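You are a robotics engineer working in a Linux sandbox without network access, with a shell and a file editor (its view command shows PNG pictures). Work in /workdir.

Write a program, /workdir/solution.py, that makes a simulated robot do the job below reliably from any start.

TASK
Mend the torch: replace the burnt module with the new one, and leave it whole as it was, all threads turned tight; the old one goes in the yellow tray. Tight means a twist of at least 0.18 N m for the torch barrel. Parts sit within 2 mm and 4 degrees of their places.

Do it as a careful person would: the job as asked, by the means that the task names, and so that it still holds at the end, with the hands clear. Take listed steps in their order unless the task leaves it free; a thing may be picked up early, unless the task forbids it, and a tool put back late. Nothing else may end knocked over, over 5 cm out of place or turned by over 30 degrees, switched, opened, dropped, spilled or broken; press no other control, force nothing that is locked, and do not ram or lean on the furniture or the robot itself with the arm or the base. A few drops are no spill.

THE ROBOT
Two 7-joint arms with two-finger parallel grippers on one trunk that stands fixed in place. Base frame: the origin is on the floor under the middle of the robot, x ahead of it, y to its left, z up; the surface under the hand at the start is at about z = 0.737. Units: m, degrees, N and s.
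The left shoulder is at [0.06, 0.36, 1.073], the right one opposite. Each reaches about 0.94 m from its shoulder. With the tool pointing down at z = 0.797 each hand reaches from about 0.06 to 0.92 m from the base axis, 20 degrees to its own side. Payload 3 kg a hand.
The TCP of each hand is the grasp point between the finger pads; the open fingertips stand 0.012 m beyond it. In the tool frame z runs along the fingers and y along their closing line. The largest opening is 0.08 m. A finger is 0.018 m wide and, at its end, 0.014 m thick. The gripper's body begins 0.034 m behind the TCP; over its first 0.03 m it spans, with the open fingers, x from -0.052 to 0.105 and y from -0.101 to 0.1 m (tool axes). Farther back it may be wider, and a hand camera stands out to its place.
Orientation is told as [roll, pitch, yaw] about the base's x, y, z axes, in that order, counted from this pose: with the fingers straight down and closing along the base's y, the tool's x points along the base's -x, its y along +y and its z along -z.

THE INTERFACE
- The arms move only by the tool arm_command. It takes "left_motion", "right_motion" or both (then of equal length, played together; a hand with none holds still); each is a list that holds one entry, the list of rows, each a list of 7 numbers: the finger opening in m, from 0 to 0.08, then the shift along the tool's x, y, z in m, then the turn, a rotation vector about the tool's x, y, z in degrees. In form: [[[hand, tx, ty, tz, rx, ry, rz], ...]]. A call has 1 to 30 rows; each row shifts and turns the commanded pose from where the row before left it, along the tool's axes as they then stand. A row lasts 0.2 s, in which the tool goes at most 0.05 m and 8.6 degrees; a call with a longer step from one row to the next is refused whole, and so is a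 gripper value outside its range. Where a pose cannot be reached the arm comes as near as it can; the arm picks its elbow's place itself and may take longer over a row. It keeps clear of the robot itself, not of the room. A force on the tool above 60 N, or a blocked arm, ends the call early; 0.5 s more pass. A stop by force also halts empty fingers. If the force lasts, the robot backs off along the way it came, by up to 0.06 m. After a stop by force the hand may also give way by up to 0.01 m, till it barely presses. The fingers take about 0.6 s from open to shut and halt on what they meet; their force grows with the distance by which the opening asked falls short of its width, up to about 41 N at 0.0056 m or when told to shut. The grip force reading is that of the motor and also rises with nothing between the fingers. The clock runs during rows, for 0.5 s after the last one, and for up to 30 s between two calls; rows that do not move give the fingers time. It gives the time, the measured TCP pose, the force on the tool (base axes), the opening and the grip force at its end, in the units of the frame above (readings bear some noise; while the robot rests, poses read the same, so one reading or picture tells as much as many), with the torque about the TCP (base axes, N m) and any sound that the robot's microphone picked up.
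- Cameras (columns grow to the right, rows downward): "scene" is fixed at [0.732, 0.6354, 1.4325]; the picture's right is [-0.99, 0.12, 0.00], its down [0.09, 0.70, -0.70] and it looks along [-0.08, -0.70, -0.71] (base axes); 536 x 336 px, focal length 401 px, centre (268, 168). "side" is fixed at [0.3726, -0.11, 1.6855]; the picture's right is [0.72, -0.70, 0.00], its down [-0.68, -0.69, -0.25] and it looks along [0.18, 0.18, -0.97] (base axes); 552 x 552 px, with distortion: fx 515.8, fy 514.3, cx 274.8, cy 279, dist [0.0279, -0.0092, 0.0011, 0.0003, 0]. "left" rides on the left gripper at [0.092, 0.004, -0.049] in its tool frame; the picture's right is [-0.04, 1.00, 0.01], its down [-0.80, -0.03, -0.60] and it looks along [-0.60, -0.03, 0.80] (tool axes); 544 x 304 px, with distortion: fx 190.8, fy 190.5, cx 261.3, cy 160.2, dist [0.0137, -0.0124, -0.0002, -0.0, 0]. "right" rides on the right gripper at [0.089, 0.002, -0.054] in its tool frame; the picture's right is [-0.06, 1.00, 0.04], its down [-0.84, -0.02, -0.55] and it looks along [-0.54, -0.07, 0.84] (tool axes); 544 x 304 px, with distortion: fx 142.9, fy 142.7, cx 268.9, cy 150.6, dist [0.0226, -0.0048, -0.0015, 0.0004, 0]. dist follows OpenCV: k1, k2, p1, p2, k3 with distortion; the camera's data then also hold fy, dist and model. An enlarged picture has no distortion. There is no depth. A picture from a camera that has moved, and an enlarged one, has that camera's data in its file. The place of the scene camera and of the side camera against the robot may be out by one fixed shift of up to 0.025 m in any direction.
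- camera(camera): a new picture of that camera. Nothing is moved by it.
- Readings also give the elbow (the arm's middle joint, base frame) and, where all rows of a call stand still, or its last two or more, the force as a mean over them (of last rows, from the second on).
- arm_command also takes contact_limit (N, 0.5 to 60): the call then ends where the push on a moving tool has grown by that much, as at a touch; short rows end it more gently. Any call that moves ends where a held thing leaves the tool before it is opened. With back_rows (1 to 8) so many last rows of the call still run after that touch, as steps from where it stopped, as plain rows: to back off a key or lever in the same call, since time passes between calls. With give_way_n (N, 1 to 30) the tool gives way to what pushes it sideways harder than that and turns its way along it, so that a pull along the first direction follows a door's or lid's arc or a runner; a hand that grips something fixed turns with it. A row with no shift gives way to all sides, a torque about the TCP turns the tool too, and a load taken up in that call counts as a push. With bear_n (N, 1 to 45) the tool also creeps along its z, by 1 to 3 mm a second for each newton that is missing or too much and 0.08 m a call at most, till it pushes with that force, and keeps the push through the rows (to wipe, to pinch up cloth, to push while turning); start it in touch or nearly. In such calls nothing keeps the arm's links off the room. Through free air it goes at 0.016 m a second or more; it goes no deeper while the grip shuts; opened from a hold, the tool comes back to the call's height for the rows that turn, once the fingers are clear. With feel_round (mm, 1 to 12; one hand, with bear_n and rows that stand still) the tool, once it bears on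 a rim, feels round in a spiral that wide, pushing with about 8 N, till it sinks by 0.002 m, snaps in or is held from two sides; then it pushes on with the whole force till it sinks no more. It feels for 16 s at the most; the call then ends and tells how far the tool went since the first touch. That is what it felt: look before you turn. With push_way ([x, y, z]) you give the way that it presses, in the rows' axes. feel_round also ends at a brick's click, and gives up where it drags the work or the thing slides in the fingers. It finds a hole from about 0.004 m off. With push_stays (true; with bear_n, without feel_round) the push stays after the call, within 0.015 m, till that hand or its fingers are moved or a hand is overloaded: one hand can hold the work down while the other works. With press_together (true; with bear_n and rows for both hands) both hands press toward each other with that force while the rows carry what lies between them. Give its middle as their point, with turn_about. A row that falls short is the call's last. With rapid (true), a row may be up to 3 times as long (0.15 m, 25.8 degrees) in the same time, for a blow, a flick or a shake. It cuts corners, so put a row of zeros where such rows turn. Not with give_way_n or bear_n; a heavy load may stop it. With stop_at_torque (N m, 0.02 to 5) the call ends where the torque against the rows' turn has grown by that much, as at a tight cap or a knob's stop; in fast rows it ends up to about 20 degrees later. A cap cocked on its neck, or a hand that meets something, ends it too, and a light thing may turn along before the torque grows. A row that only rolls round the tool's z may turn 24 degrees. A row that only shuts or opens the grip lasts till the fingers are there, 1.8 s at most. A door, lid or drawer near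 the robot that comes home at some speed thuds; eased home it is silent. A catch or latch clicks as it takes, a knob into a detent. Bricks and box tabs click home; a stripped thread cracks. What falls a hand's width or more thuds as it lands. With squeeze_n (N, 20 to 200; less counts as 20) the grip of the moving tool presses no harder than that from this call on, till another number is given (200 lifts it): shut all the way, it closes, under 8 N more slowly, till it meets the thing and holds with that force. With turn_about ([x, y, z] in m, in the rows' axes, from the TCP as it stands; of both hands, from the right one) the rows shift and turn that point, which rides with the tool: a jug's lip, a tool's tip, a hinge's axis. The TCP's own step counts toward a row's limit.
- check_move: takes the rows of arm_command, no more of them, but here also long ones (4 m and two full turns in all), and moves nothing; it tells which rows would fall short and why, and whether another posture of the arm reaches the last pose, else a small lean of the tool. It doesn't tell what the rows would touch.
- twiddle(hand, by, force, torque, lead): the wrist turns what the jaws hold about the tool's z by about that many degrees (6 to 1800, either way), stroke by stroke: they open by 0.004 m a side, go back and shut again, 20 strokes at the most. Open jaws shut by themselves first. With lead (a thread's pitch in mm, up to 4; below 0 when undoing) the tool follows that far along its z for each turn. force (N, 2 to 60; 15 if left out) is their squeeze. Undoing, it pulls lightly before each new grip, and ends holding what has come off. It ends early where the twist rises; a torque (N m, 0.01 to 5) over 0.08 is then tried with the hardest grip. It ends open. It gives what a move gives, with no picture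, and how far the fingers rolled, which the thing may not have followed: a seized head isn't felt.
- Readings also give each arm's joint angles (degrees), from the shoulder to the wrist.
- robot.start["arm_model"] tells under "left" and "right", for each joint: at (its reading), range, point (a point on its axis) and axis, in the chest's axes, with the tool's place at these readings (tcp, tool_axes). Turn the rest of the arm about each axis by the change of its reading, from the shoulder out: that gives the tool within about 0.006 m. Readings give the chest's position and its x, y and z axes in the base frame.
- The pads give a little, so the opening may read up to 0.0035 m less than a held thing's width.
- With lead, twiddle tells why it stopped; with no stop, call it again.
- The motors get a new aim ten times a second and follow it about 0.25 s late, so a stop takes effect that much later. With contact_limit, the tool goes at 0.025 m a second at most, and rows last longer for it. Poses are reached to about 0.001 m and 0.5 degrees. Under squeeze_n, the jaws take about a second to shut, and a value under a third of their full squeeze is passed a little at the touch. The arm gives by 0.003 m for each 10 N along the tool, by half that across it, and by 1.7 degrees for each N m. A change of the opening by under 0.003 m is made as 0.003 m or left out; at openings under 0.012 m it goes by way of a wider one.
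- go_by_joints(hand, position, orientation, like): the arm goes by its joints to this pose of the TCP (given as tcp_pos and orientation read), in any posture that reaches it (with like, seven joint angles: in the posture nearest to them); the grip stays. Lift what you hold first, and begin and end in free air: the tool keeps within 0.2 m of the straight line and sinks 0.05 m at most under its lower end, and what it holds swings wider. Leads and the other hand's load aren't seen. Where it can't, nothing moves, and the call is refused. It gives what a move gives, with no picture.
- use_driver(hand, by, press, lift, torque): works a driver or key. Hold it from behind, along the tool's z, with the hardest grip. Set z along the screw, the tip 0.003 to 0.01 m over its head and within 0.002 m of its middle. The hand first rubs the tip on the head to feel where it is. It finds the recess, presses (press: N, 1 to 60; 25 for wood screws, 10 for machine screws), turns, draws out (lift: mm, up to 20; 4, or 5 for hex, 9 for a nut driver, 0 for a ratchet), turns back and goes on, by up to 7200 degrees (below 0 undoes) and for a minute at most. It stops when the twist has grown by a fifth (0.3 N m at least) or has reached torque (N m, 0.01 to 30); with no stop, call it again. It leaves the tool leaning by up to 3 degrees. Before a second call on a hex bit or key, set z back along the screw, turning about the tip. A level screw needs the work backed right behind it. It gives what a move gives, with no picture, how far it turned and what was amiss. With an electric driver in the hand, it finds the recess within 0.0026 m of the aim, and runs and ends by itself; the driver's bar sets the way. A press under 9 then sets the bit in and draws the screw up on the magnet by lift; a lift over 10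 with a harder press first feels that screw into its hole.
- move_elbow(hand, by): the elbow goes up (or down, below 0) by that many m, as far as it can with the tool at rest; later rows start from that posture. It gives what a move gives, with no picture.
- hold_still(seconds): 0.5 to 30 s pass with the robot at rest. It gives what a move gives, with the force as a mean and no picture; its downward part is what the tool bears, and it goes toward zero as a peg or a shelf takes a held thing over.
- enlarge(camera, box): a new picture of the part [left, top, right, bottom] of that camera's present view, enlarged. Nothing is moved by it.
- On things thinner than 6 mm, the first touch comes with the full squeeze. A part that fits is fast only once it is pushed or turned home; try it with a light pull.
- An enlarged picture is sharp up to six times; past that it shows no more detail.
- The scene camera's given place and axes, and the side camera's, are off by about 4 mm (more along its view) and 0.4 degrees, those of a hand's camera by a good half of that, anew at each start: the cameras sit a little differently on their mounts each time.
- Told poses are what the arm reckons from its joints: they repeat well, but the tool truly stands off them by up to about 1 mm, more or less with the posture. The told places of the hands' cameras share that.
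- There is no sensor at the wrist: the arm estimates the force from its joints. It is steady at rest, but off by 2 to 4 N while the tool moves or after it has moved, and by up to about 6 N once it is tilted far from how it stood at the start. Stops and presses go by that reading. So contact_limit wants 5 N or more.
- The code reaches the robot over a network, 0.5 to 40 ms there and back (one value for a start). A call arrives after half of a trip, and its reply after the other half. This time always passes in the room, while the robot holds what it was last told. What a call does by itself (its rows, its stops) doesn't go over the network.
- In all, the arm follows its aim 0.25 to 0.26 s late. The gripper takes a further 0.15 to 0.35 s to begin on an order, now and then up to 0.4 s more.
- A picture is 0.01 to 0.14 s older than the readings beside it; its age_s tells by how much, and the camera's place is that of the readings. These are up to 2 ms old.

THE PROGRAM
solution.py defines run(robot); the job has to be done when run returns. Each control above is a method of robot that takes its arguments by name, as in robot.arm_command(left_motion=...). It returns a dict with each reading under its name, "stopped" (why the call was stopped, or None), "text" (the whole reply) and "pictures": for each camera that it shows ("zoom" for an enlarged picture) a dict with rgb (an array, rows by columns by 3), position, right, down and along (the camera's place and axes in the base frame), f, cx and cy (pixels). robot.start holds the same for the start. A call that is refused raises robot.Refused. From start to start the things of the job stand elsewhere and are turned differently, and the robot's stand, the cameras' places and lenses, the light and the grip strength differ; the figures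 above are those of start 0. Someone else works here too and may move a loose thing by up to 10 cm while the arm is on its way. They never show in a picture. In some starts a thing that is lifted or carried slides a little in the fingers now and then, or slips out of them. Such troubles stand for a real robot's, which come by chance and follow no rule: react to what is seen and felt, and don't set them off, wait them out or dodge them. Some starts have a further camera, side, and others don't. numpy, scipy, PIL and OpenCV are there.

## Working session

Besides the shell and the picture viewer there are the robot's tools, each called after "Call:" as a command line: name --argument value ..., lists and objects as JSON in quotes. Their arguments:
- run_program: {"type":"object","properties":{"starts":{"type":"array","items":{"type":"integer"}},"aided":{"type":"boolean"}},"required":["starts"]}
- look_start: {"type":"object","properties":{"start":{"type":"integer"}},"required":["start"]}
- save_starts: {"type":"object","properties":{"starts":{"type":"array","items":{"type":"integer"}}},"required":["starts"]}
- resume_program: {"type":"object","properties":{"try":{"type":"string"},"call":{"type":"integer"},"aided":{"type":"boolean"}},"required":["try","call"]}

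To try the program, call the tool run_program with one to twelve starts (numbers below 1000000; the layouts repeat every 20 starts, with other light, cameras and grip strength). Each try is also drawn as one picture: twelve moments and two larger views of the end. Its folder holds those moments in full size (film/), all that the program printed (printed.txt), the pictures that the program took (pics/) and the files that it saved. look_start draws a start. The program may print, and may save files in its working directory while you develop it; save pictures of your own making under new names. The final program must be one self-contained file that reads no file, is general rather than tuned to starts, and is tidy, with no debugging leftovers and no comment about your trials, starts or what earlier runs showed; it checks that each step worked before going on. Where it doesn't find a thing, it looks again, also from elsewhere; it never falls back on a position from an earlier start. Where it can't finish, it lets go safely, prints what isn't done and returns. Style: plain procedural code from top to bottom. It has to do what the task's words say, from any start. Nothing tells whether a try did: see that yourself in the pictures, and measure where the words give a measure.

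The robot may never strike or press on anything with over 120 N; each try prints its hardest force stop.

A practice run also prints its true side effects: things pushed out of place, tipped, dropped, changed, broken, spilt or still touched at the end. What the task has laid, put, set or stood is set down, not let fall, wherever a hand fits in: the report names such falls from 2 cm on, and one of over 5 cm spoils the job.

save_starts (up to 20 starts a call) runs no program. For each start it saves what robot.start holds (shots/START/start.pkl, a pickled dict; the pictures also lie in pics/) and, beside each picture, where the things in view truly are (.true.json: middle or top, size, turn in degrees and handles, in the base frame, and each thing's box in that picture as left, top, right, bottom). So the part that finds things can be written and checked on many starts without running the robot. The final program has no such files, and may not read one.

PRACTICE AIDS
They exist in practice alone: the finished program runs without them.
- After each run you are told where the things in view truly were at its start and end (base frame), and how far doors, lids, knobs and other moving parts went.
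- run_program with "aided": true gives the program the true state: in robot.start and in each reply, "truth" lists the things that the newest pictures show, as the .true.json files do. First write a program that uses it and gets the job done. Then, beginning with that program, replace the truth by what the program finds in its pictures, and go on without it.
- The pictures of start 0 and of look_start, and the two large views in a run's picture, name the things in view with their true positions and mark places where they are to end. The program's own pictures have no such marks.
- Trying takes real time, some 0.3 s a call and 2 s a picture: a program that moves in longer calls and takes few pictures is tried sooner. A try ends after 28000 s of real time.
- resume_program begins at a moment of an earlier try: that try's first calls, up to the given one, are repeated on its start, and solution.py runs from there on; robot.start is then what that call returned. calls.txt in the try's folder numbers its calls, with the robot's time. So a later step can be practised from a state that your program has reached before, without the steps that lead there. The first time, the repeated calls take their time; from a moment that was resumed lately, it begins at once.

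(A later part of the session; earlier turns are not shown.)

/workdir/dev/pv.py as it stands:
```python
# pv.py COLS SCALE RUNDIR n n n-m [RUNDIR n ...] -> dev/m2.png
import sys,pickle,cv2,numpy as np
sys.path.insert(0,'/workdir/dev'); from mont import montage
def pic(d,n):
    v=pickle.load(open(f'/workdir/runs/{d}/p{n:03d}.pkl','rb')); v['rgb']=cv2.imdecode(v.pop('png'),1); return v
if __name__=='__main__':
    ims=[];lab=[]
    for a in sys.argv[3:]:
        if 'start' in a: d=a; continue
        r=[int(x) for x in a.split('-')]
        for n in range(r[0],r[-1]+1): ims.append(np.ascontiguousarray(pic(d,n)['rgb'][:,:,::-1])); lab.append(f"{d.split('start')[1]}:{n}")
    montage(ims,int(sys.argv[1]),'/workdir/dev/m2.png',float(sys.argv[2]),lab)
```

```bash
cd /workdir && sed -n '184,208p' runs/020_start3/calls.txt | tr '\n' ';'; echo; grep -A14 -m1 'PRINT Trouble' runs/020_start27/log.txt | grep -v sweep | cut -c1-150 | tail -12; grep -c . runs/020_start27/log.txt; grep case_follows runs/020_start27/log.txt; echo; grep -A45 -m1 'case_follows' runs/020_start28/log.txt | grep -v -e sweep -e find_tray -e best_pose| cut -c1-150 | head -22; python3 dev/pv.py 4 0.8 020_start3 29-31 49-51 020_start28 29-31 36 020_start19 55-56
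```

```text
184 250.4 s arm_command;185 251.1 s arm_command;186 251.8 s arm_command;187 252.6 s arm_command;188 254.2 s arm_command;189 254.2 s enlarge;190 255.8 s arm_command;191 255.8 s enlarge;192 257.1 s arm_command;193 258.0 s arm_command;194 260.8 s arm_command;195 262.4 s arm_command;196 264.9 s arm_command;197 266.3 s arm_command;198 270.6 s arm_command;199 272.2 s arm_command;200 274.9 s arm_command;201 276.4 s arm_command;202 280.7 s arm_command;203 282.4 s arm_command;204 284.5 s arm_command;205 285.7 s arm_command;206 287.0 s arm_command;207 288.9 s arm_command;208 288.9 s check_move;
 130  174.0 p031 best_pose barrel [685.0 252.0 43.0] [0.0 -0.0 -20.0] unreach 2 
 132  179.3 p031 move carry top 255 end 68 
 165  209.4 p040 find_tray {'centre': array([ 0.555, -0.095]), 'yaw': 0, 'support': np.float64(0.9197310533648123)} true [[0.554, -0.093, 0.758], 86.0
 171  220.2 p043 measure v3 a1 barrel sup 0.80 at [684.3 92.6 84.7] tilt 0.1 home [-0.5 0.0 7.8] | err [0.3 0.6 1.6] true tilt 0 
 178  232.2 p046 measure v3 a1 new module sup 0.72 at [646.2 -106.7 14.8] tilt 0.9 | err [2.2 0.3 0.7] true tilt 0 
 178  232.2 p046 look_round ['barrel', 'optics', 'new module', 'burnt module'] (3s)
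 180  236.4 p047 measure v1 a1 barrel sup 0.88 at [684.4 92.1 84.9] tilt 0.1 home [-0.4 -0.5 7.9] | err [0.4 0.1 1.8] true tilt 0 
 182  239.1 p048 measure v1 a1 barrel sup 0.90 at [684.3 92.5 84.7] tilt 0.0 home [-0.6 -0.1 7.7] | err [0.3 0.5 1.5] true tilt 0 
 187  243.8 p048 shut_on barrel dw -1.3 
 190  245.3 p050 case_follows True 
 214  304.1 p050 shut_on barrel dw -1.0 
 217  305.6 p052 case_follows False 
108
 124  171.6 p030 case_follows False 
 190  245.3 p050 case_follows True 
 217  305.6 p052 case_follows False 

 126  178.9 p030 case_follows False 
 127  178.9 p031 measure v1 a7 HELD barrel sup 0.75 at [453.1 66.9 84.1] tilt 17.8 | err [0.1 -0.1 0.6] true tilt 18 
 127  178.9 p031 check_hold in hand [-13.3 0.2 12.5] lean -17.2 
 131  184.7 p031 move carry top 166 end 80 
 132  184.7 p032 measure v1 a7 HELD barrel sup 0.76 at [323.4 72.9 72.3] tilt 1.7 | err [0.4 -0.1 0.8] true tilt 2 
 132  184.7 p032 check_hold in hand [-14.0 -0.3 12.7] lean -17.1 
 135  191.4 p032 lower high 0.5 F [-3.6, 4.1, 14.6] 
 144  204.3 p035 measure v3 a1 barrel sup 0.72 at [321.8 73.1 30.1] tilt 0.1 | err [-0.2 0.1 -0.4] true tilt 0 
 149  209.7 p036 measure v1 a1 optics sup 0.22 at [448.0 67.4 76.2] tilt 1.5 home [5.3 -5.7 -0.1] | err [5.0 -2.6 -2.3] true tilt 8 
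 149  209.7 p036 PRINT Trouble: the optics is not where it was
 186  247.6 p048 measure v3 a1 barrel sup 0.64 at [322.3 72.9 30.0] tilt 0.1 | err [0.3 -0.1 -0.5] true tilt 0 
 192  257.9 p051 measure v3 a1 optics sup 0.76 at [444.0 69.8 78.2] tilt 9.0 home [1.3 -3.3 1.9] | err [1.0 -0.2 -0.3] true tilt 8 
 199  268.8 p054 measure v3 a1 new module sup 0.82 at [431.1 -16.6 14.7] tilt 0.0 | err [0.1 0.4 1.2] true tilt 0 
 199  268.8 p054 look_round ['barrel', 'optics', 'new module', 'burnt module'] (4s)
 204  272.9 p055 measure v1 a1 optics sup 0.75 at [443.5 70.0 79.0] tilt 9.0 home [0.8 -3.1 2.7] | err [0.5 -0.0 0.5] true tilt 8 
 206  275.3 p056 measure v1 a1 optics sup 0.70 at [443.6 70.4 78.6] tilt 8.6 home [1.0 -2.7 2.3] | err [0.6 0.4 0.1] true tilt 8 
 208  278.1 p056 shut_on optics dw -0.9 
 210  279.8 p057 measure v1 a7 HELD optics sup 0.77 at [443.9 70.0 98.4] tilt 9.2 home [1.3 -3.1 22.1] | err [0.9 -0.0 -0.1] true tilt 9 
 210  279.8 p057 check_hold in hand [-0.9 0.1 1.9] lean -9.0 
 214  283.6 p057 move carry top 105 end 47 
 215  283.6 p058 measure v1 a7 HELD optics sup 0.80 at [402.1 213.5 44.9] tilt 1.0 | err [0.1 0.5 0.4] true tilt 1 
 215  283.6 p058 check_hold in hand [-0.7 0.2 1.7] lean -9.1 
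```

View /workdir/dev/m2.png

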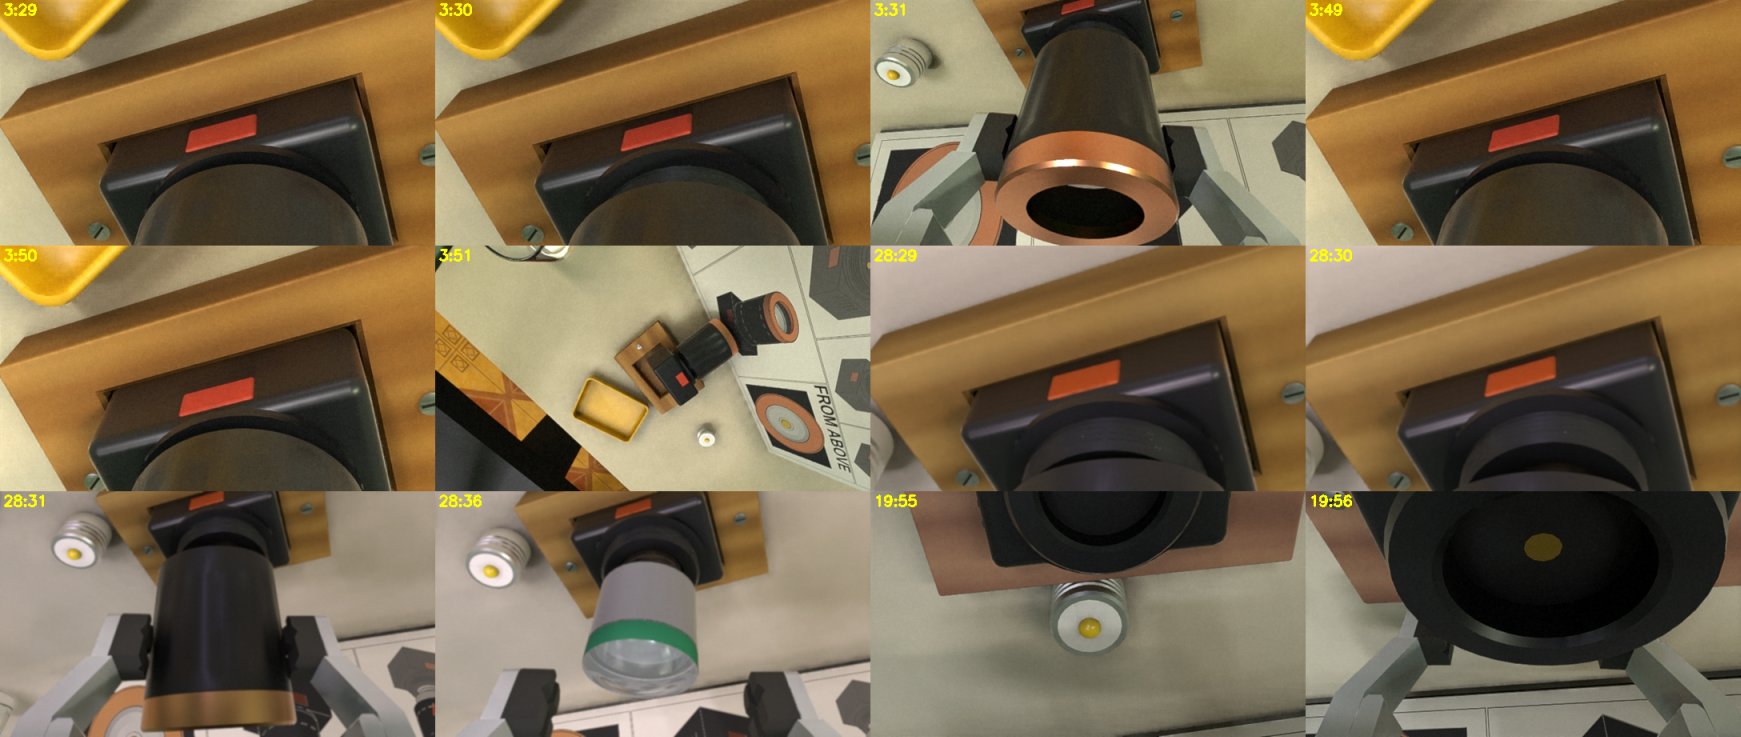

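```bash
cd /workdir; sed -n 1,330p dev/final.py
```

```text
"""Mends the torch with the left arm, guided by the camera on that hand.

Lengths are in m and angles in degrees unless stated. A pose is [x, y, z, roll, pitch, yaw].
A step that goes wrong raises RuntimeError; run() then looks round and goes on from what it finds.
"""
import cv2
import numpy as np
from scipy import ndimage
from scipy.optimize import least_squares
from scipy.spatial.transform import Rotation

UP = np.array([0.0, 0.0, 1.0])
RISE = np.array([0.0, 0.0, 1.0, 0.0, 0.0, 0.0])
ROUGH_TABLE = 0.737
WORK_YAW = -20
PITCH_RANGE = (-20, 50)
TWIST = 0.35
SURE = 0.5

CELL = 0.005
CORNER = np.array([0.1, -0.5])
GRID = CORNER + CELL * np.stack(np.meshgrid(np.arange(170), np.arange(220), indexing="ij"), -1)
LEVELS = CELL * np.arange(56)

# The parts are solids of revolution, given in mm from their middles, before scaling.
# "home" is the middle's height over the seat's floor, "hold" that of the TCP over the middle.
# A ring is (radius, height, where it shows, what it shows): it shows on the side "s", from
# the top "t" or from the foot "f", as an edge or as a colour.
# A wall is (radius, lower height, upper height), a dome (radius, height).
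SHAPES = {
    "barrel": dict(radius=28.0, foot=-30.7, top=30.7, home=28.6, hold=15, walls=[(28.0, -29, 29)], rings=[
        (28.0, -30.7, "sf", "edge"), (24.0, -30.7, "f", "edge"), (28.0, 21.3, "s", "edge"),
        (28.0, 29.65, "s", "edge"), (27.0, 30.7, "st", "edge"), (17.95, 30.7, "t", "edge"),
        (28.0, -20, "s", "dark"), (28.0, 5, "s", "dark"), (26.0, -30.7, "f", "dark"),
        (28.0, 25, "s", "copper"), (22.5, 30.7, "t", "copper")]),
    "lens": dict(radius=21.0, foot=-9.3, top=9.0, home=51.0, hold=8, walls=[(21.1, -2, 2)], rings=[
        (21.0, -3.8, "sf", "edge"), (21.1, 3.8, "st", "edge"), (21.0, 0, "s", "green")]),
    "optics": dict(radius=21.0, foot=-14.2, top=26.0, home=33.0, hold=2, walls=[(21.1, -13, 20)], rings=[
        (21.0, -14.2, "sf", "edge"), (21.0, 14.2, "s", "edge"), (21.1, 21.8, "st", "edge"),
        (21.0, -7, "s", "grey"), (21.0, 7, "s", "grey"), (21.0, 18, "s", "green")]),
    "reflector": dict(radius=21.0, foot=-14.2, top=14.2, home=33.0, hold=5, walls=[(21.1, -13, 13)], rings=[
        (21.0, -14.2, "sf", "edge"), (21.0, 14.2, "st", "edge"), (18.0, 14.2, "t", "edge"),
        (21.0, -7, "s", "grey"), (21.0, 7, "s", "grey")]),
    "new module": dict(radius=14.5, foot=-14.1, top=14.0, home=14.1, hold=9, walls=[(14.6, -12, 8)], rings=[
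        (14.5, -13.2, "sf", "edge"), (14.55, 8.8, "s", "edge"), (13.5, 9.85, "st", "edge"),
        (11.55, 10.0, "t", "edge"), (8.0, 10.0, "t", "pale"), (1.2, 12.0, "t", "yellow")], dome=(4.1, 9.7)),
    "burnt module": dict(radius=14.5, foot=-14.1, top=14.0, home=14.1, hold=9, walls=[(14.6, -12, 8)], rings=[
        (14.5, -13.2, "sf", "edge"), (14.55, 8.8, "st", "edge"), (14.5, -8, "s", "dark"),
        (14.5, 3, "s", "dark"), (9.0, 9.9, "t", "dark"), (9.0, -14.1, "f", "dark")]),
    "seat": dict(radius=23.0, foot=0.0, top=8.2, home=0.0, walls=[], rings=[
        (3.0, 0.75, "t", "edge"), (15.25, 6.75, "t", "edge"), (22.3, 8.2, "t", "edge"),
        (1.0, 0.75, "t", "yellow"), (19.0, 8.2, "t", "dark")]),
}
COLOURS = ["dark", "copper", "green", "grey", "pale", "yellow"]

# What is known of the robot and the room, and the last seen pose of each part that is not held.
# "optics" stands for the reflector with the lens sitting on it.
W = {}
PARTS = {}


# ---------------------------------------------------------------- fitting parts to pictures

def unit(v):
    return v / (np.linalg.norm(v, axis=-1, keepdims=True) + 1e-12)


def turn(vector):
    return cv2.Rodrigues(np.asarray(vector, float))[0]


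def frame(view, error=None):
    """The camera's place and its axes as rows, with the mount's error taken out."""
    error = W["mount_error"] if error is None else error
    axes = np.array([view["right"], view["down"], view["along"]])
    return view["position"] + error[:3] @ axes, turn(error[3:]) @ axes


def project(view, points, error=None):
    eye, axes = frame(view, error)
    d = (points - eye) @ axes.T
    return d[..., :2] / np.maximum(d[..., 2:], 0.01) * view["f"] + [view["cx"], view["cy"]]


def outline(kind, axis, sight, scale, gap):
    """Points of a part that show from the end of `sight`, about `gap` mm apart.

    Gives their offsets from the part's middle, the edge's way at each, and what each shows."""
    shape = SHAPES[kind]
    sight = sight * 1000 / scale
    height = sight @ axis
    e1 = unit(sight - height * axis + 1e-6)
    e2 = np.cross(axis, e1)
    out, far = sight @ e1, np.linalg.norm(sight)
    points, ways, shows = [], [], []
    for r, h, where, what in shape["rings"]:
        a = np.linspace(0, 2 * np.pi, max(6, int(6.3 * r / gap / (1 if what == "edge" else 2))), endpoint=False)
        end = ("t" in where and height - h > 0.15 * far) or ("f" in where and h - height > 0.15 * far)
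        a = a[end | (("s" in where) & (out * np.cos(a) - r > 0.12 * far))][:, None]
        points.append(r * (np.cos(a) * e1 + np.sin(a) * e2) + h * axis)
        ways.append(np.cos(a) * e2 - np.sin(a) * e1)
        shows += [what] * len(a)
    for r, low, high in shape["walls"]:
        if out > 1.3 * r:
            h = np.linspace(low, high, 1 + int((high - low) * out / far / gap))[:, None]
            for sign in (-1, 1):
                points.append(r * (r / out * e1 + sign * np.sqrt(1 - (r / out) ** 2) * e2) + h * axis)
                ways.append(np.tile(axis, (len(h), 1)))
                shows += ["edge"] * len(h)
    if "dome" in shape and height > shape["top"]:
        r, h = shape["dome"]
        e3 = np.cross(unit(sight - h * axis), e2)
        a = np.linspace(0.15, np.pi - 0.15, 7)[:, None]
        points.append(r * (np.cos(a) * e2 + np.sin(a) * e3) + h * axis)
        ways.append(np.cos(a) * e3 - np.sin(a) * e2)
        shows += ["edge"] * len(a)
    return np.vstack(points) * scale / 1000, np.vstack(ways), np.array(shows)


def nearest_edges(view, uv, along, reach):
    """For each point, the offset in pixels across its edge to the best edge in the picture, and its strength."""
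    if "smooth" not in view:
        view["smooth"] = cv2.GaussianBlur(np.sqrt(view["rgb"].astype(np.float32) + 20) * 24, (0, 0), 0.8)
    across = along[:, ::-1] * [1, -1]
    steps = np.arange(-np.ceil(reach) - 2, np.ceil(reach) + 2.1, 0.5)
    grid = (uv[:, None] + steps[:, None] * across[:, None]).astype(np.float32)
    line = sum(cv2.remap(view["smooth"], grid + np.float32(k * along[:, None]), None, cv2.INTER_LINEAR,
                         borderMode=cv2.BORDER_REPLICATE) for k in (-3, -1.5, 0, 1.5, 3)) / 5
    slope = np.linalg.norm(line[:, 2:] - line[:, :-2], axis=2)
    before, here, after = slope[:, :-2], slope[:, 1:-1], slope[:, 2:]
    steps = steps[2:-2]
    merit = here / (here + 20) * np.exp(-0.5 * (steps / reach) ** 2) * ((here >= before) & (here > after))
    at = (np.arange(len(uv)), merit.argmax(1))
    shift = 0.25 * (after[at] - before[at]) / np.maximum(2 * here[at] - before[at] - after[at], 1e-6)
    inside = np.all((uv > 3) & (uv < np.array(view["rgb"].shape[1::-1]) - 4), axis=1)
    return across, steps[at[1]] + np.clip(shift, -0.25, 0.25), here[at] * (merit[at] > 0), inside


def refine(kind, views, centre, axis, loose, reaches):
    """Fits a part's edges to the pictures. `loose` tells how far its x, y, z (m) and lean (rad) may be off."""
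    sigma = np.array([*loose, loose[3]])
    e1 = unit(np.cross(axis, [0.36, 0.48, 0.8]))
    leans = np.array([e1, np.cross(axis, e1)])
    x = np.zeros(5)
    for reach in reaches:
        middle, up = centre + x[:3], turn(x[3:] @ leans) @ axis
        found = []
        for view in views:
            sight = frame(view)[0] - middle
            px = view["f"] / np.linalg.norm(sight) / 1000
            offsets, ways, shows = outline(kind, up, sight, W["scale"], 1.5)
            offsets, ways = offsets[shows == "edge"], ways[shows == "edge"]
            uv = project(view, middle + offsets)
            moves = [(project(view, middle + offsets + 1e-5 * way) - uv) / 1e-5
                     for way in (ways, *np.eye(3), *np.cross(leans[:, None], offsets))]
            across, shift, strength, inside = nearest_edges(view, uv, unit(moves[0]), max(1.0, reach * px))
            slopes = np.sum(moves[1:] * across, axis=2).T / px * sigma
            found.append((slopes, -shift / px, inside * strength ** 2 / (strength ** 2 + 9), inside))
        slopes, miss, trust, inside = map(np.concatenate, zip(*found))
        step = np.zeros(5)
        for _ in range(4):
            weight = 4 * trust / (1 + ((miss + slopes @ step) / (0.6 * reach)) ** 2) ** 2
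            step = -np.linalg.solve(slopes.T * weight @ slopes + np.eye(5), slopes.T * weight @ miss + x / sigma)
        x += step * sigma
    agree = np.exp(-0.5 * ((miss + slopes @ step) / (0.7 * reach)) ** 2)
    return dict(kind=kind, centre=centre + x[:3], axis=turn(x[3:] @ leans) @ axis,
                support=np.sum(trust * agree) / max(inside.sum(), 0.7 * len(inside)))


def ramp(value, low, high):
    return np.clip((value - low) / (high - low), 0, 1)


def colour_maps(rgb):
    r, g, b = np.moveaxis(rgb.astype(np.float32) + 1, -1, 0)
    bright = np.maximum(np.maximum(r, g), b)
    rich = 1 - np.minimum(np.minimum(r, g), b) / bright
    return dict(dark=ramp(bright, 150, 95),
                copper=np.maximum(ramp(b / r, 0.8, 0.62) * ramp(g / r, 1.1, 0.98), ramp(r, 225, 245)),
                green=ramp(r / g, 0.8, 0.6) * ramp(b / g, 0.98, 0.85),
                grey=ramp(rich, 0.35, 0.2) * ramp(bright, 45, 70),
                pale=ramp(rich, 0.4, 0.25) * ramp(bright, 55, 85),
                yellow=ramp(b / g, 0.7, 0.45) * ramp(g / r, 0.55, 0.68) * ramp(g / r, 1.2, 1.08) * ramp(bright, 50, 80))


def evidence(view, shrink):
    """Maps of the shrunk picture: eight of its edges, by their direction, then those of COLOURS."""
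    if shrink not in view:
        rgb = cv2.resize(view["rgb"], None, fx=1 / shrink, fy=1 / shrink, interpolation=cv2.INTER_AREA)
        tone = cv2.GaussianBlur(np.sqrt(rgb.astype(np.float32) + 20) * 24, (0, 0), 0.6)
        du, dv = cv2.Scharr(tone, -1, 1, 0) / 32, cv2.Scharr(tone, -1, 0, 1) / 32
        total = np.sum(du ** 2 + dv ** 2, axis=2)
        maps = []
        for a in np.arange(8) * np.pi / 8:
            along = np.sum((du * float(np.cos(a)) + dv * float(np.sin(a))) ** 2, axis=2)
            edge = np.maximum(total - 6 * along, 0)
            edge = edge / (edge + 25)
            maps.append(0.7 * cv2.dilate(edge, None) + 0.3 * edge)
        colours = colour_maps(rgb)
        view[shrink] = np.pad(np.array(maps + [colours[name] for name in COLOURS]), ((0, 0), (1, 1), (1, 1)))
    return view[shrink]


def likeness(kind, view, centres, axis, step):
    """How well the picture's edges and its colours agree with the part at these nearby centres, from 0 to 1."""
    eye, axes = frame(view)
    middle = centres.mean(0)
    px = view["f"] / np.linalg.norm(eye - middle)
    shrink = max(1, round(px * step * 0.8) / 2)
    maps = evidence(view, shrink)
    offsets, ways, shows = outline(kind, axis, eye - middle, W["scale"], SHAPES[kind]["radius"] / 5)
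    along = project(view, middle + offsets + 1e-4 * ways) - project(view, middle + offsets)
    layer = np.rint(np.arctan2(along[:, 1], along[:, 0]) * 8 / np.pi).astype(int) % 8
    for k, name in enumerate(COLOURS):
        layer[shows == name] = 8 + k
    x, y, z = np.float32(axes @ (centres - eye).T)[:, :, None] + np.float32(axes @ offsets.T)[:, None]
    zoom = view["f"] / shrink / np.maximum(z, 0.01)
    u = np.clip(x * zoom + (view["cx"] + 0.5) / shrink + 1, 0, maps.shape[2] - 1).astype(int)
    v = np.clip(y * zoom + (view["cy"] + 0.5) / shrink + 1, 0, maps.shape[1] - 1).astype(int)
    value = maps[layer, v, u]
    colours = np.ones(len(centres))
    for k in np.unique(layer[layer >= 8]):
        colours *= 0.3 + 0.7 * ramp(value[:, layer == k].mean(1), 0, 0.6)
    return value[:, layer < 8].mean(1), colours


def sweep(kind, views, centres, axes, step, count):
    """The `count` most likely, well parted poses among all pairs of these centres and axes."""
    tiles = np.unique(np.floor((centres - centres.min(0)) / 0.05), axis=0, return_inverse=True)[1].ravel()
    scores = np.zeros((len(views), len(centres), len(axes)), np.float32)
    for tile in range(tiles.max() + 1):
        members = np.flatnonzero(tiles == tile)
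        for k, view in enumerate(views):
            uv = project(view, centres[members])
            if np.any(np.all((uv > 0) & (uv < view["rgb"].shape[1::-1]), axis=1)):
                for j, axis in enumerate(axes):
                    scores[k, members, j] = np.multiply(*likeness(kind, view, centres[members], axis, step))
    score = np.sort(scores, axis=0)[-3:].mean(0)
    poses = []
    while len(poses) < count and score.max() > 0:
        i, j = np.unravel_index(score.argmax(), score.shape)
        poses.append((centres[i], axes[j], score[i, j]))
        near = np.linalg.norm(centres - centres[i], axis=1) < 2.5 * step
        score[np.ix_(near, np.array(axes) @ axes[j] > 0.95)] = 0
    return poses


def lattice(centre, spans, step):
    steps = [np.arange(-int(span / step), int(span / step) + 1) * step for span in spans]
    return centre + np.stack(np.meshgrid(*steps, indexing="ij"), -1).reshape(-1, 3)


def measure(kind, views, centres, axes, loose, step=0.0015):
    """The part's best fitting pose in close pictures, with its support from 0 to 1."""
    fits = [dict(kind=kind, centre=centres.mean(0), axis=axes[0], support=0.0)]
    for centre, axis, _ in sweep(kind, views, centres, axes, step, 5):
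        fit = refine(kind, views, centre, axis, loose, (1.5, 1.5, 1.0, 1.0, 0.7, 0.5, 0.4))
        fit["support"] *= np.mean([likeness(kind, view, fit["centre"][None], fit["axis"], 0.001)[1] for view in views])
        fits.append(fit)
    return max(fits, key=lambda fit: fit["support"])


def calibrate(sightings):
    """Finds the parts' scale and the error of the camera's mount from looks at the standing barrel.

    A sighting is a view with the barrel's unscaled place and its axis in the camera's axes."""
    def misses(x):
        rows = [x[4:7] / 0.0025, x[7:] / 0.003, [(x[3] - 1) / 0.06]]
        for view, place, axis in sightings:
            eye, axes = frame(view, x[4:])
            far = np.linalg.norm(place)
            miss = axes @ (x[:3] - eye) - x[3] * place
            depth = miss @ place / far
            rows += [(miss - depth * place / far) / 0.0004, [depth / (0.0004 + 0.01 * far ** 2)],
                     (axis @ axes)[:2] / (0.04 * far)]
        return np.concatenate(rows)

    view, place, _ = sightings[0]
    eye, axes = frame(view)
    x = least_squares(misses, [*(eye + place @ axes), 1, *np.zeros(6)], loss="soft_l1", x_scale=0.01).x
    W.update(scale=x[3], mount_error=x[4:])
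    return x[:3]


def sighting(view, fit):
    eye, axes = frame(view)
    return view, axes @ (fit["centre"] - eye) / W["scale"], axes @ fit["axis"]


def size(kind, what):
    return SHAPES[kind][what] * W["scale"] / 1000


def extent(part, way):
    """How far the part reaches from its middle along this way."""
    kind, along = part["kind"], np.clip(part["axis"] @ way, -1, 1)
    return size(kind, "radius") * np.sqrt(1 - along ** 2) + max(size(kind, "top") * along, size(kind, "foot") * along)


def at_home(kind):
    return dict(kind=kind, centre=W["seat"] + size(kind, "home") * UP, axis=UP)


# ---------------------------------------------------------------- mapping the table

def apart(points, place):
    """The level distance between points and a place."""
    return np.linalg.norm(points[..., :2] - place[:2], axis=-1)


def sample(view, image, height):
    """The image's values over the grid, on a level plane this high above the table."""
    points = np.dstack([GRID, np.full(GRID.shape[:2], W["table"] + height)])
    return cv2.remap(np.float32(image), np.float32(project(view, points)), None, cv2.INTER_NEAREST, borderValue=np.nan)


def bare_table(view):
    """The pixels that are smooth and of the table's colour."""
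    tone = np.log(cv2.GaussianBlur(np.float32(view["rgb"]), (0, 0), 0.8) + 10)
    light = tone.mean(2)
    detail = np.abs(light - cv2.GaussianBlur(light, (0, 0), 2.0))
    traits = [light, tone[..., 0] - tone[..., 1], tone[..., 2] - tone[..., 1], detail]
    around = np.all(np.abs(GRID - W["seat"][:2] + [0.05, 0]) < [0.1, 0.25], axis=2)
    usual = [np.nanmedian(sample(view, trait, 0)[around]) for trait in traits]
    bare = ((np.abs(traits[0] - usual[0] + 0.15) < 0.45) & (np.abs(traits[1] - usual[1]) < 0.1)
            & (np.abs(traits[2] - usual[2] + 0.03) < 0.15) & (detail < 0.008 + 3.5 * usual[3]))
    labels, _ = ndimage.label(~bare, np.ones((3, 3)))
    return cv2.erode(np.uint8(bare | (np.bincount(labels.ravel())[labels] < 8)), np.ones((5, 5), np.uint8))
```

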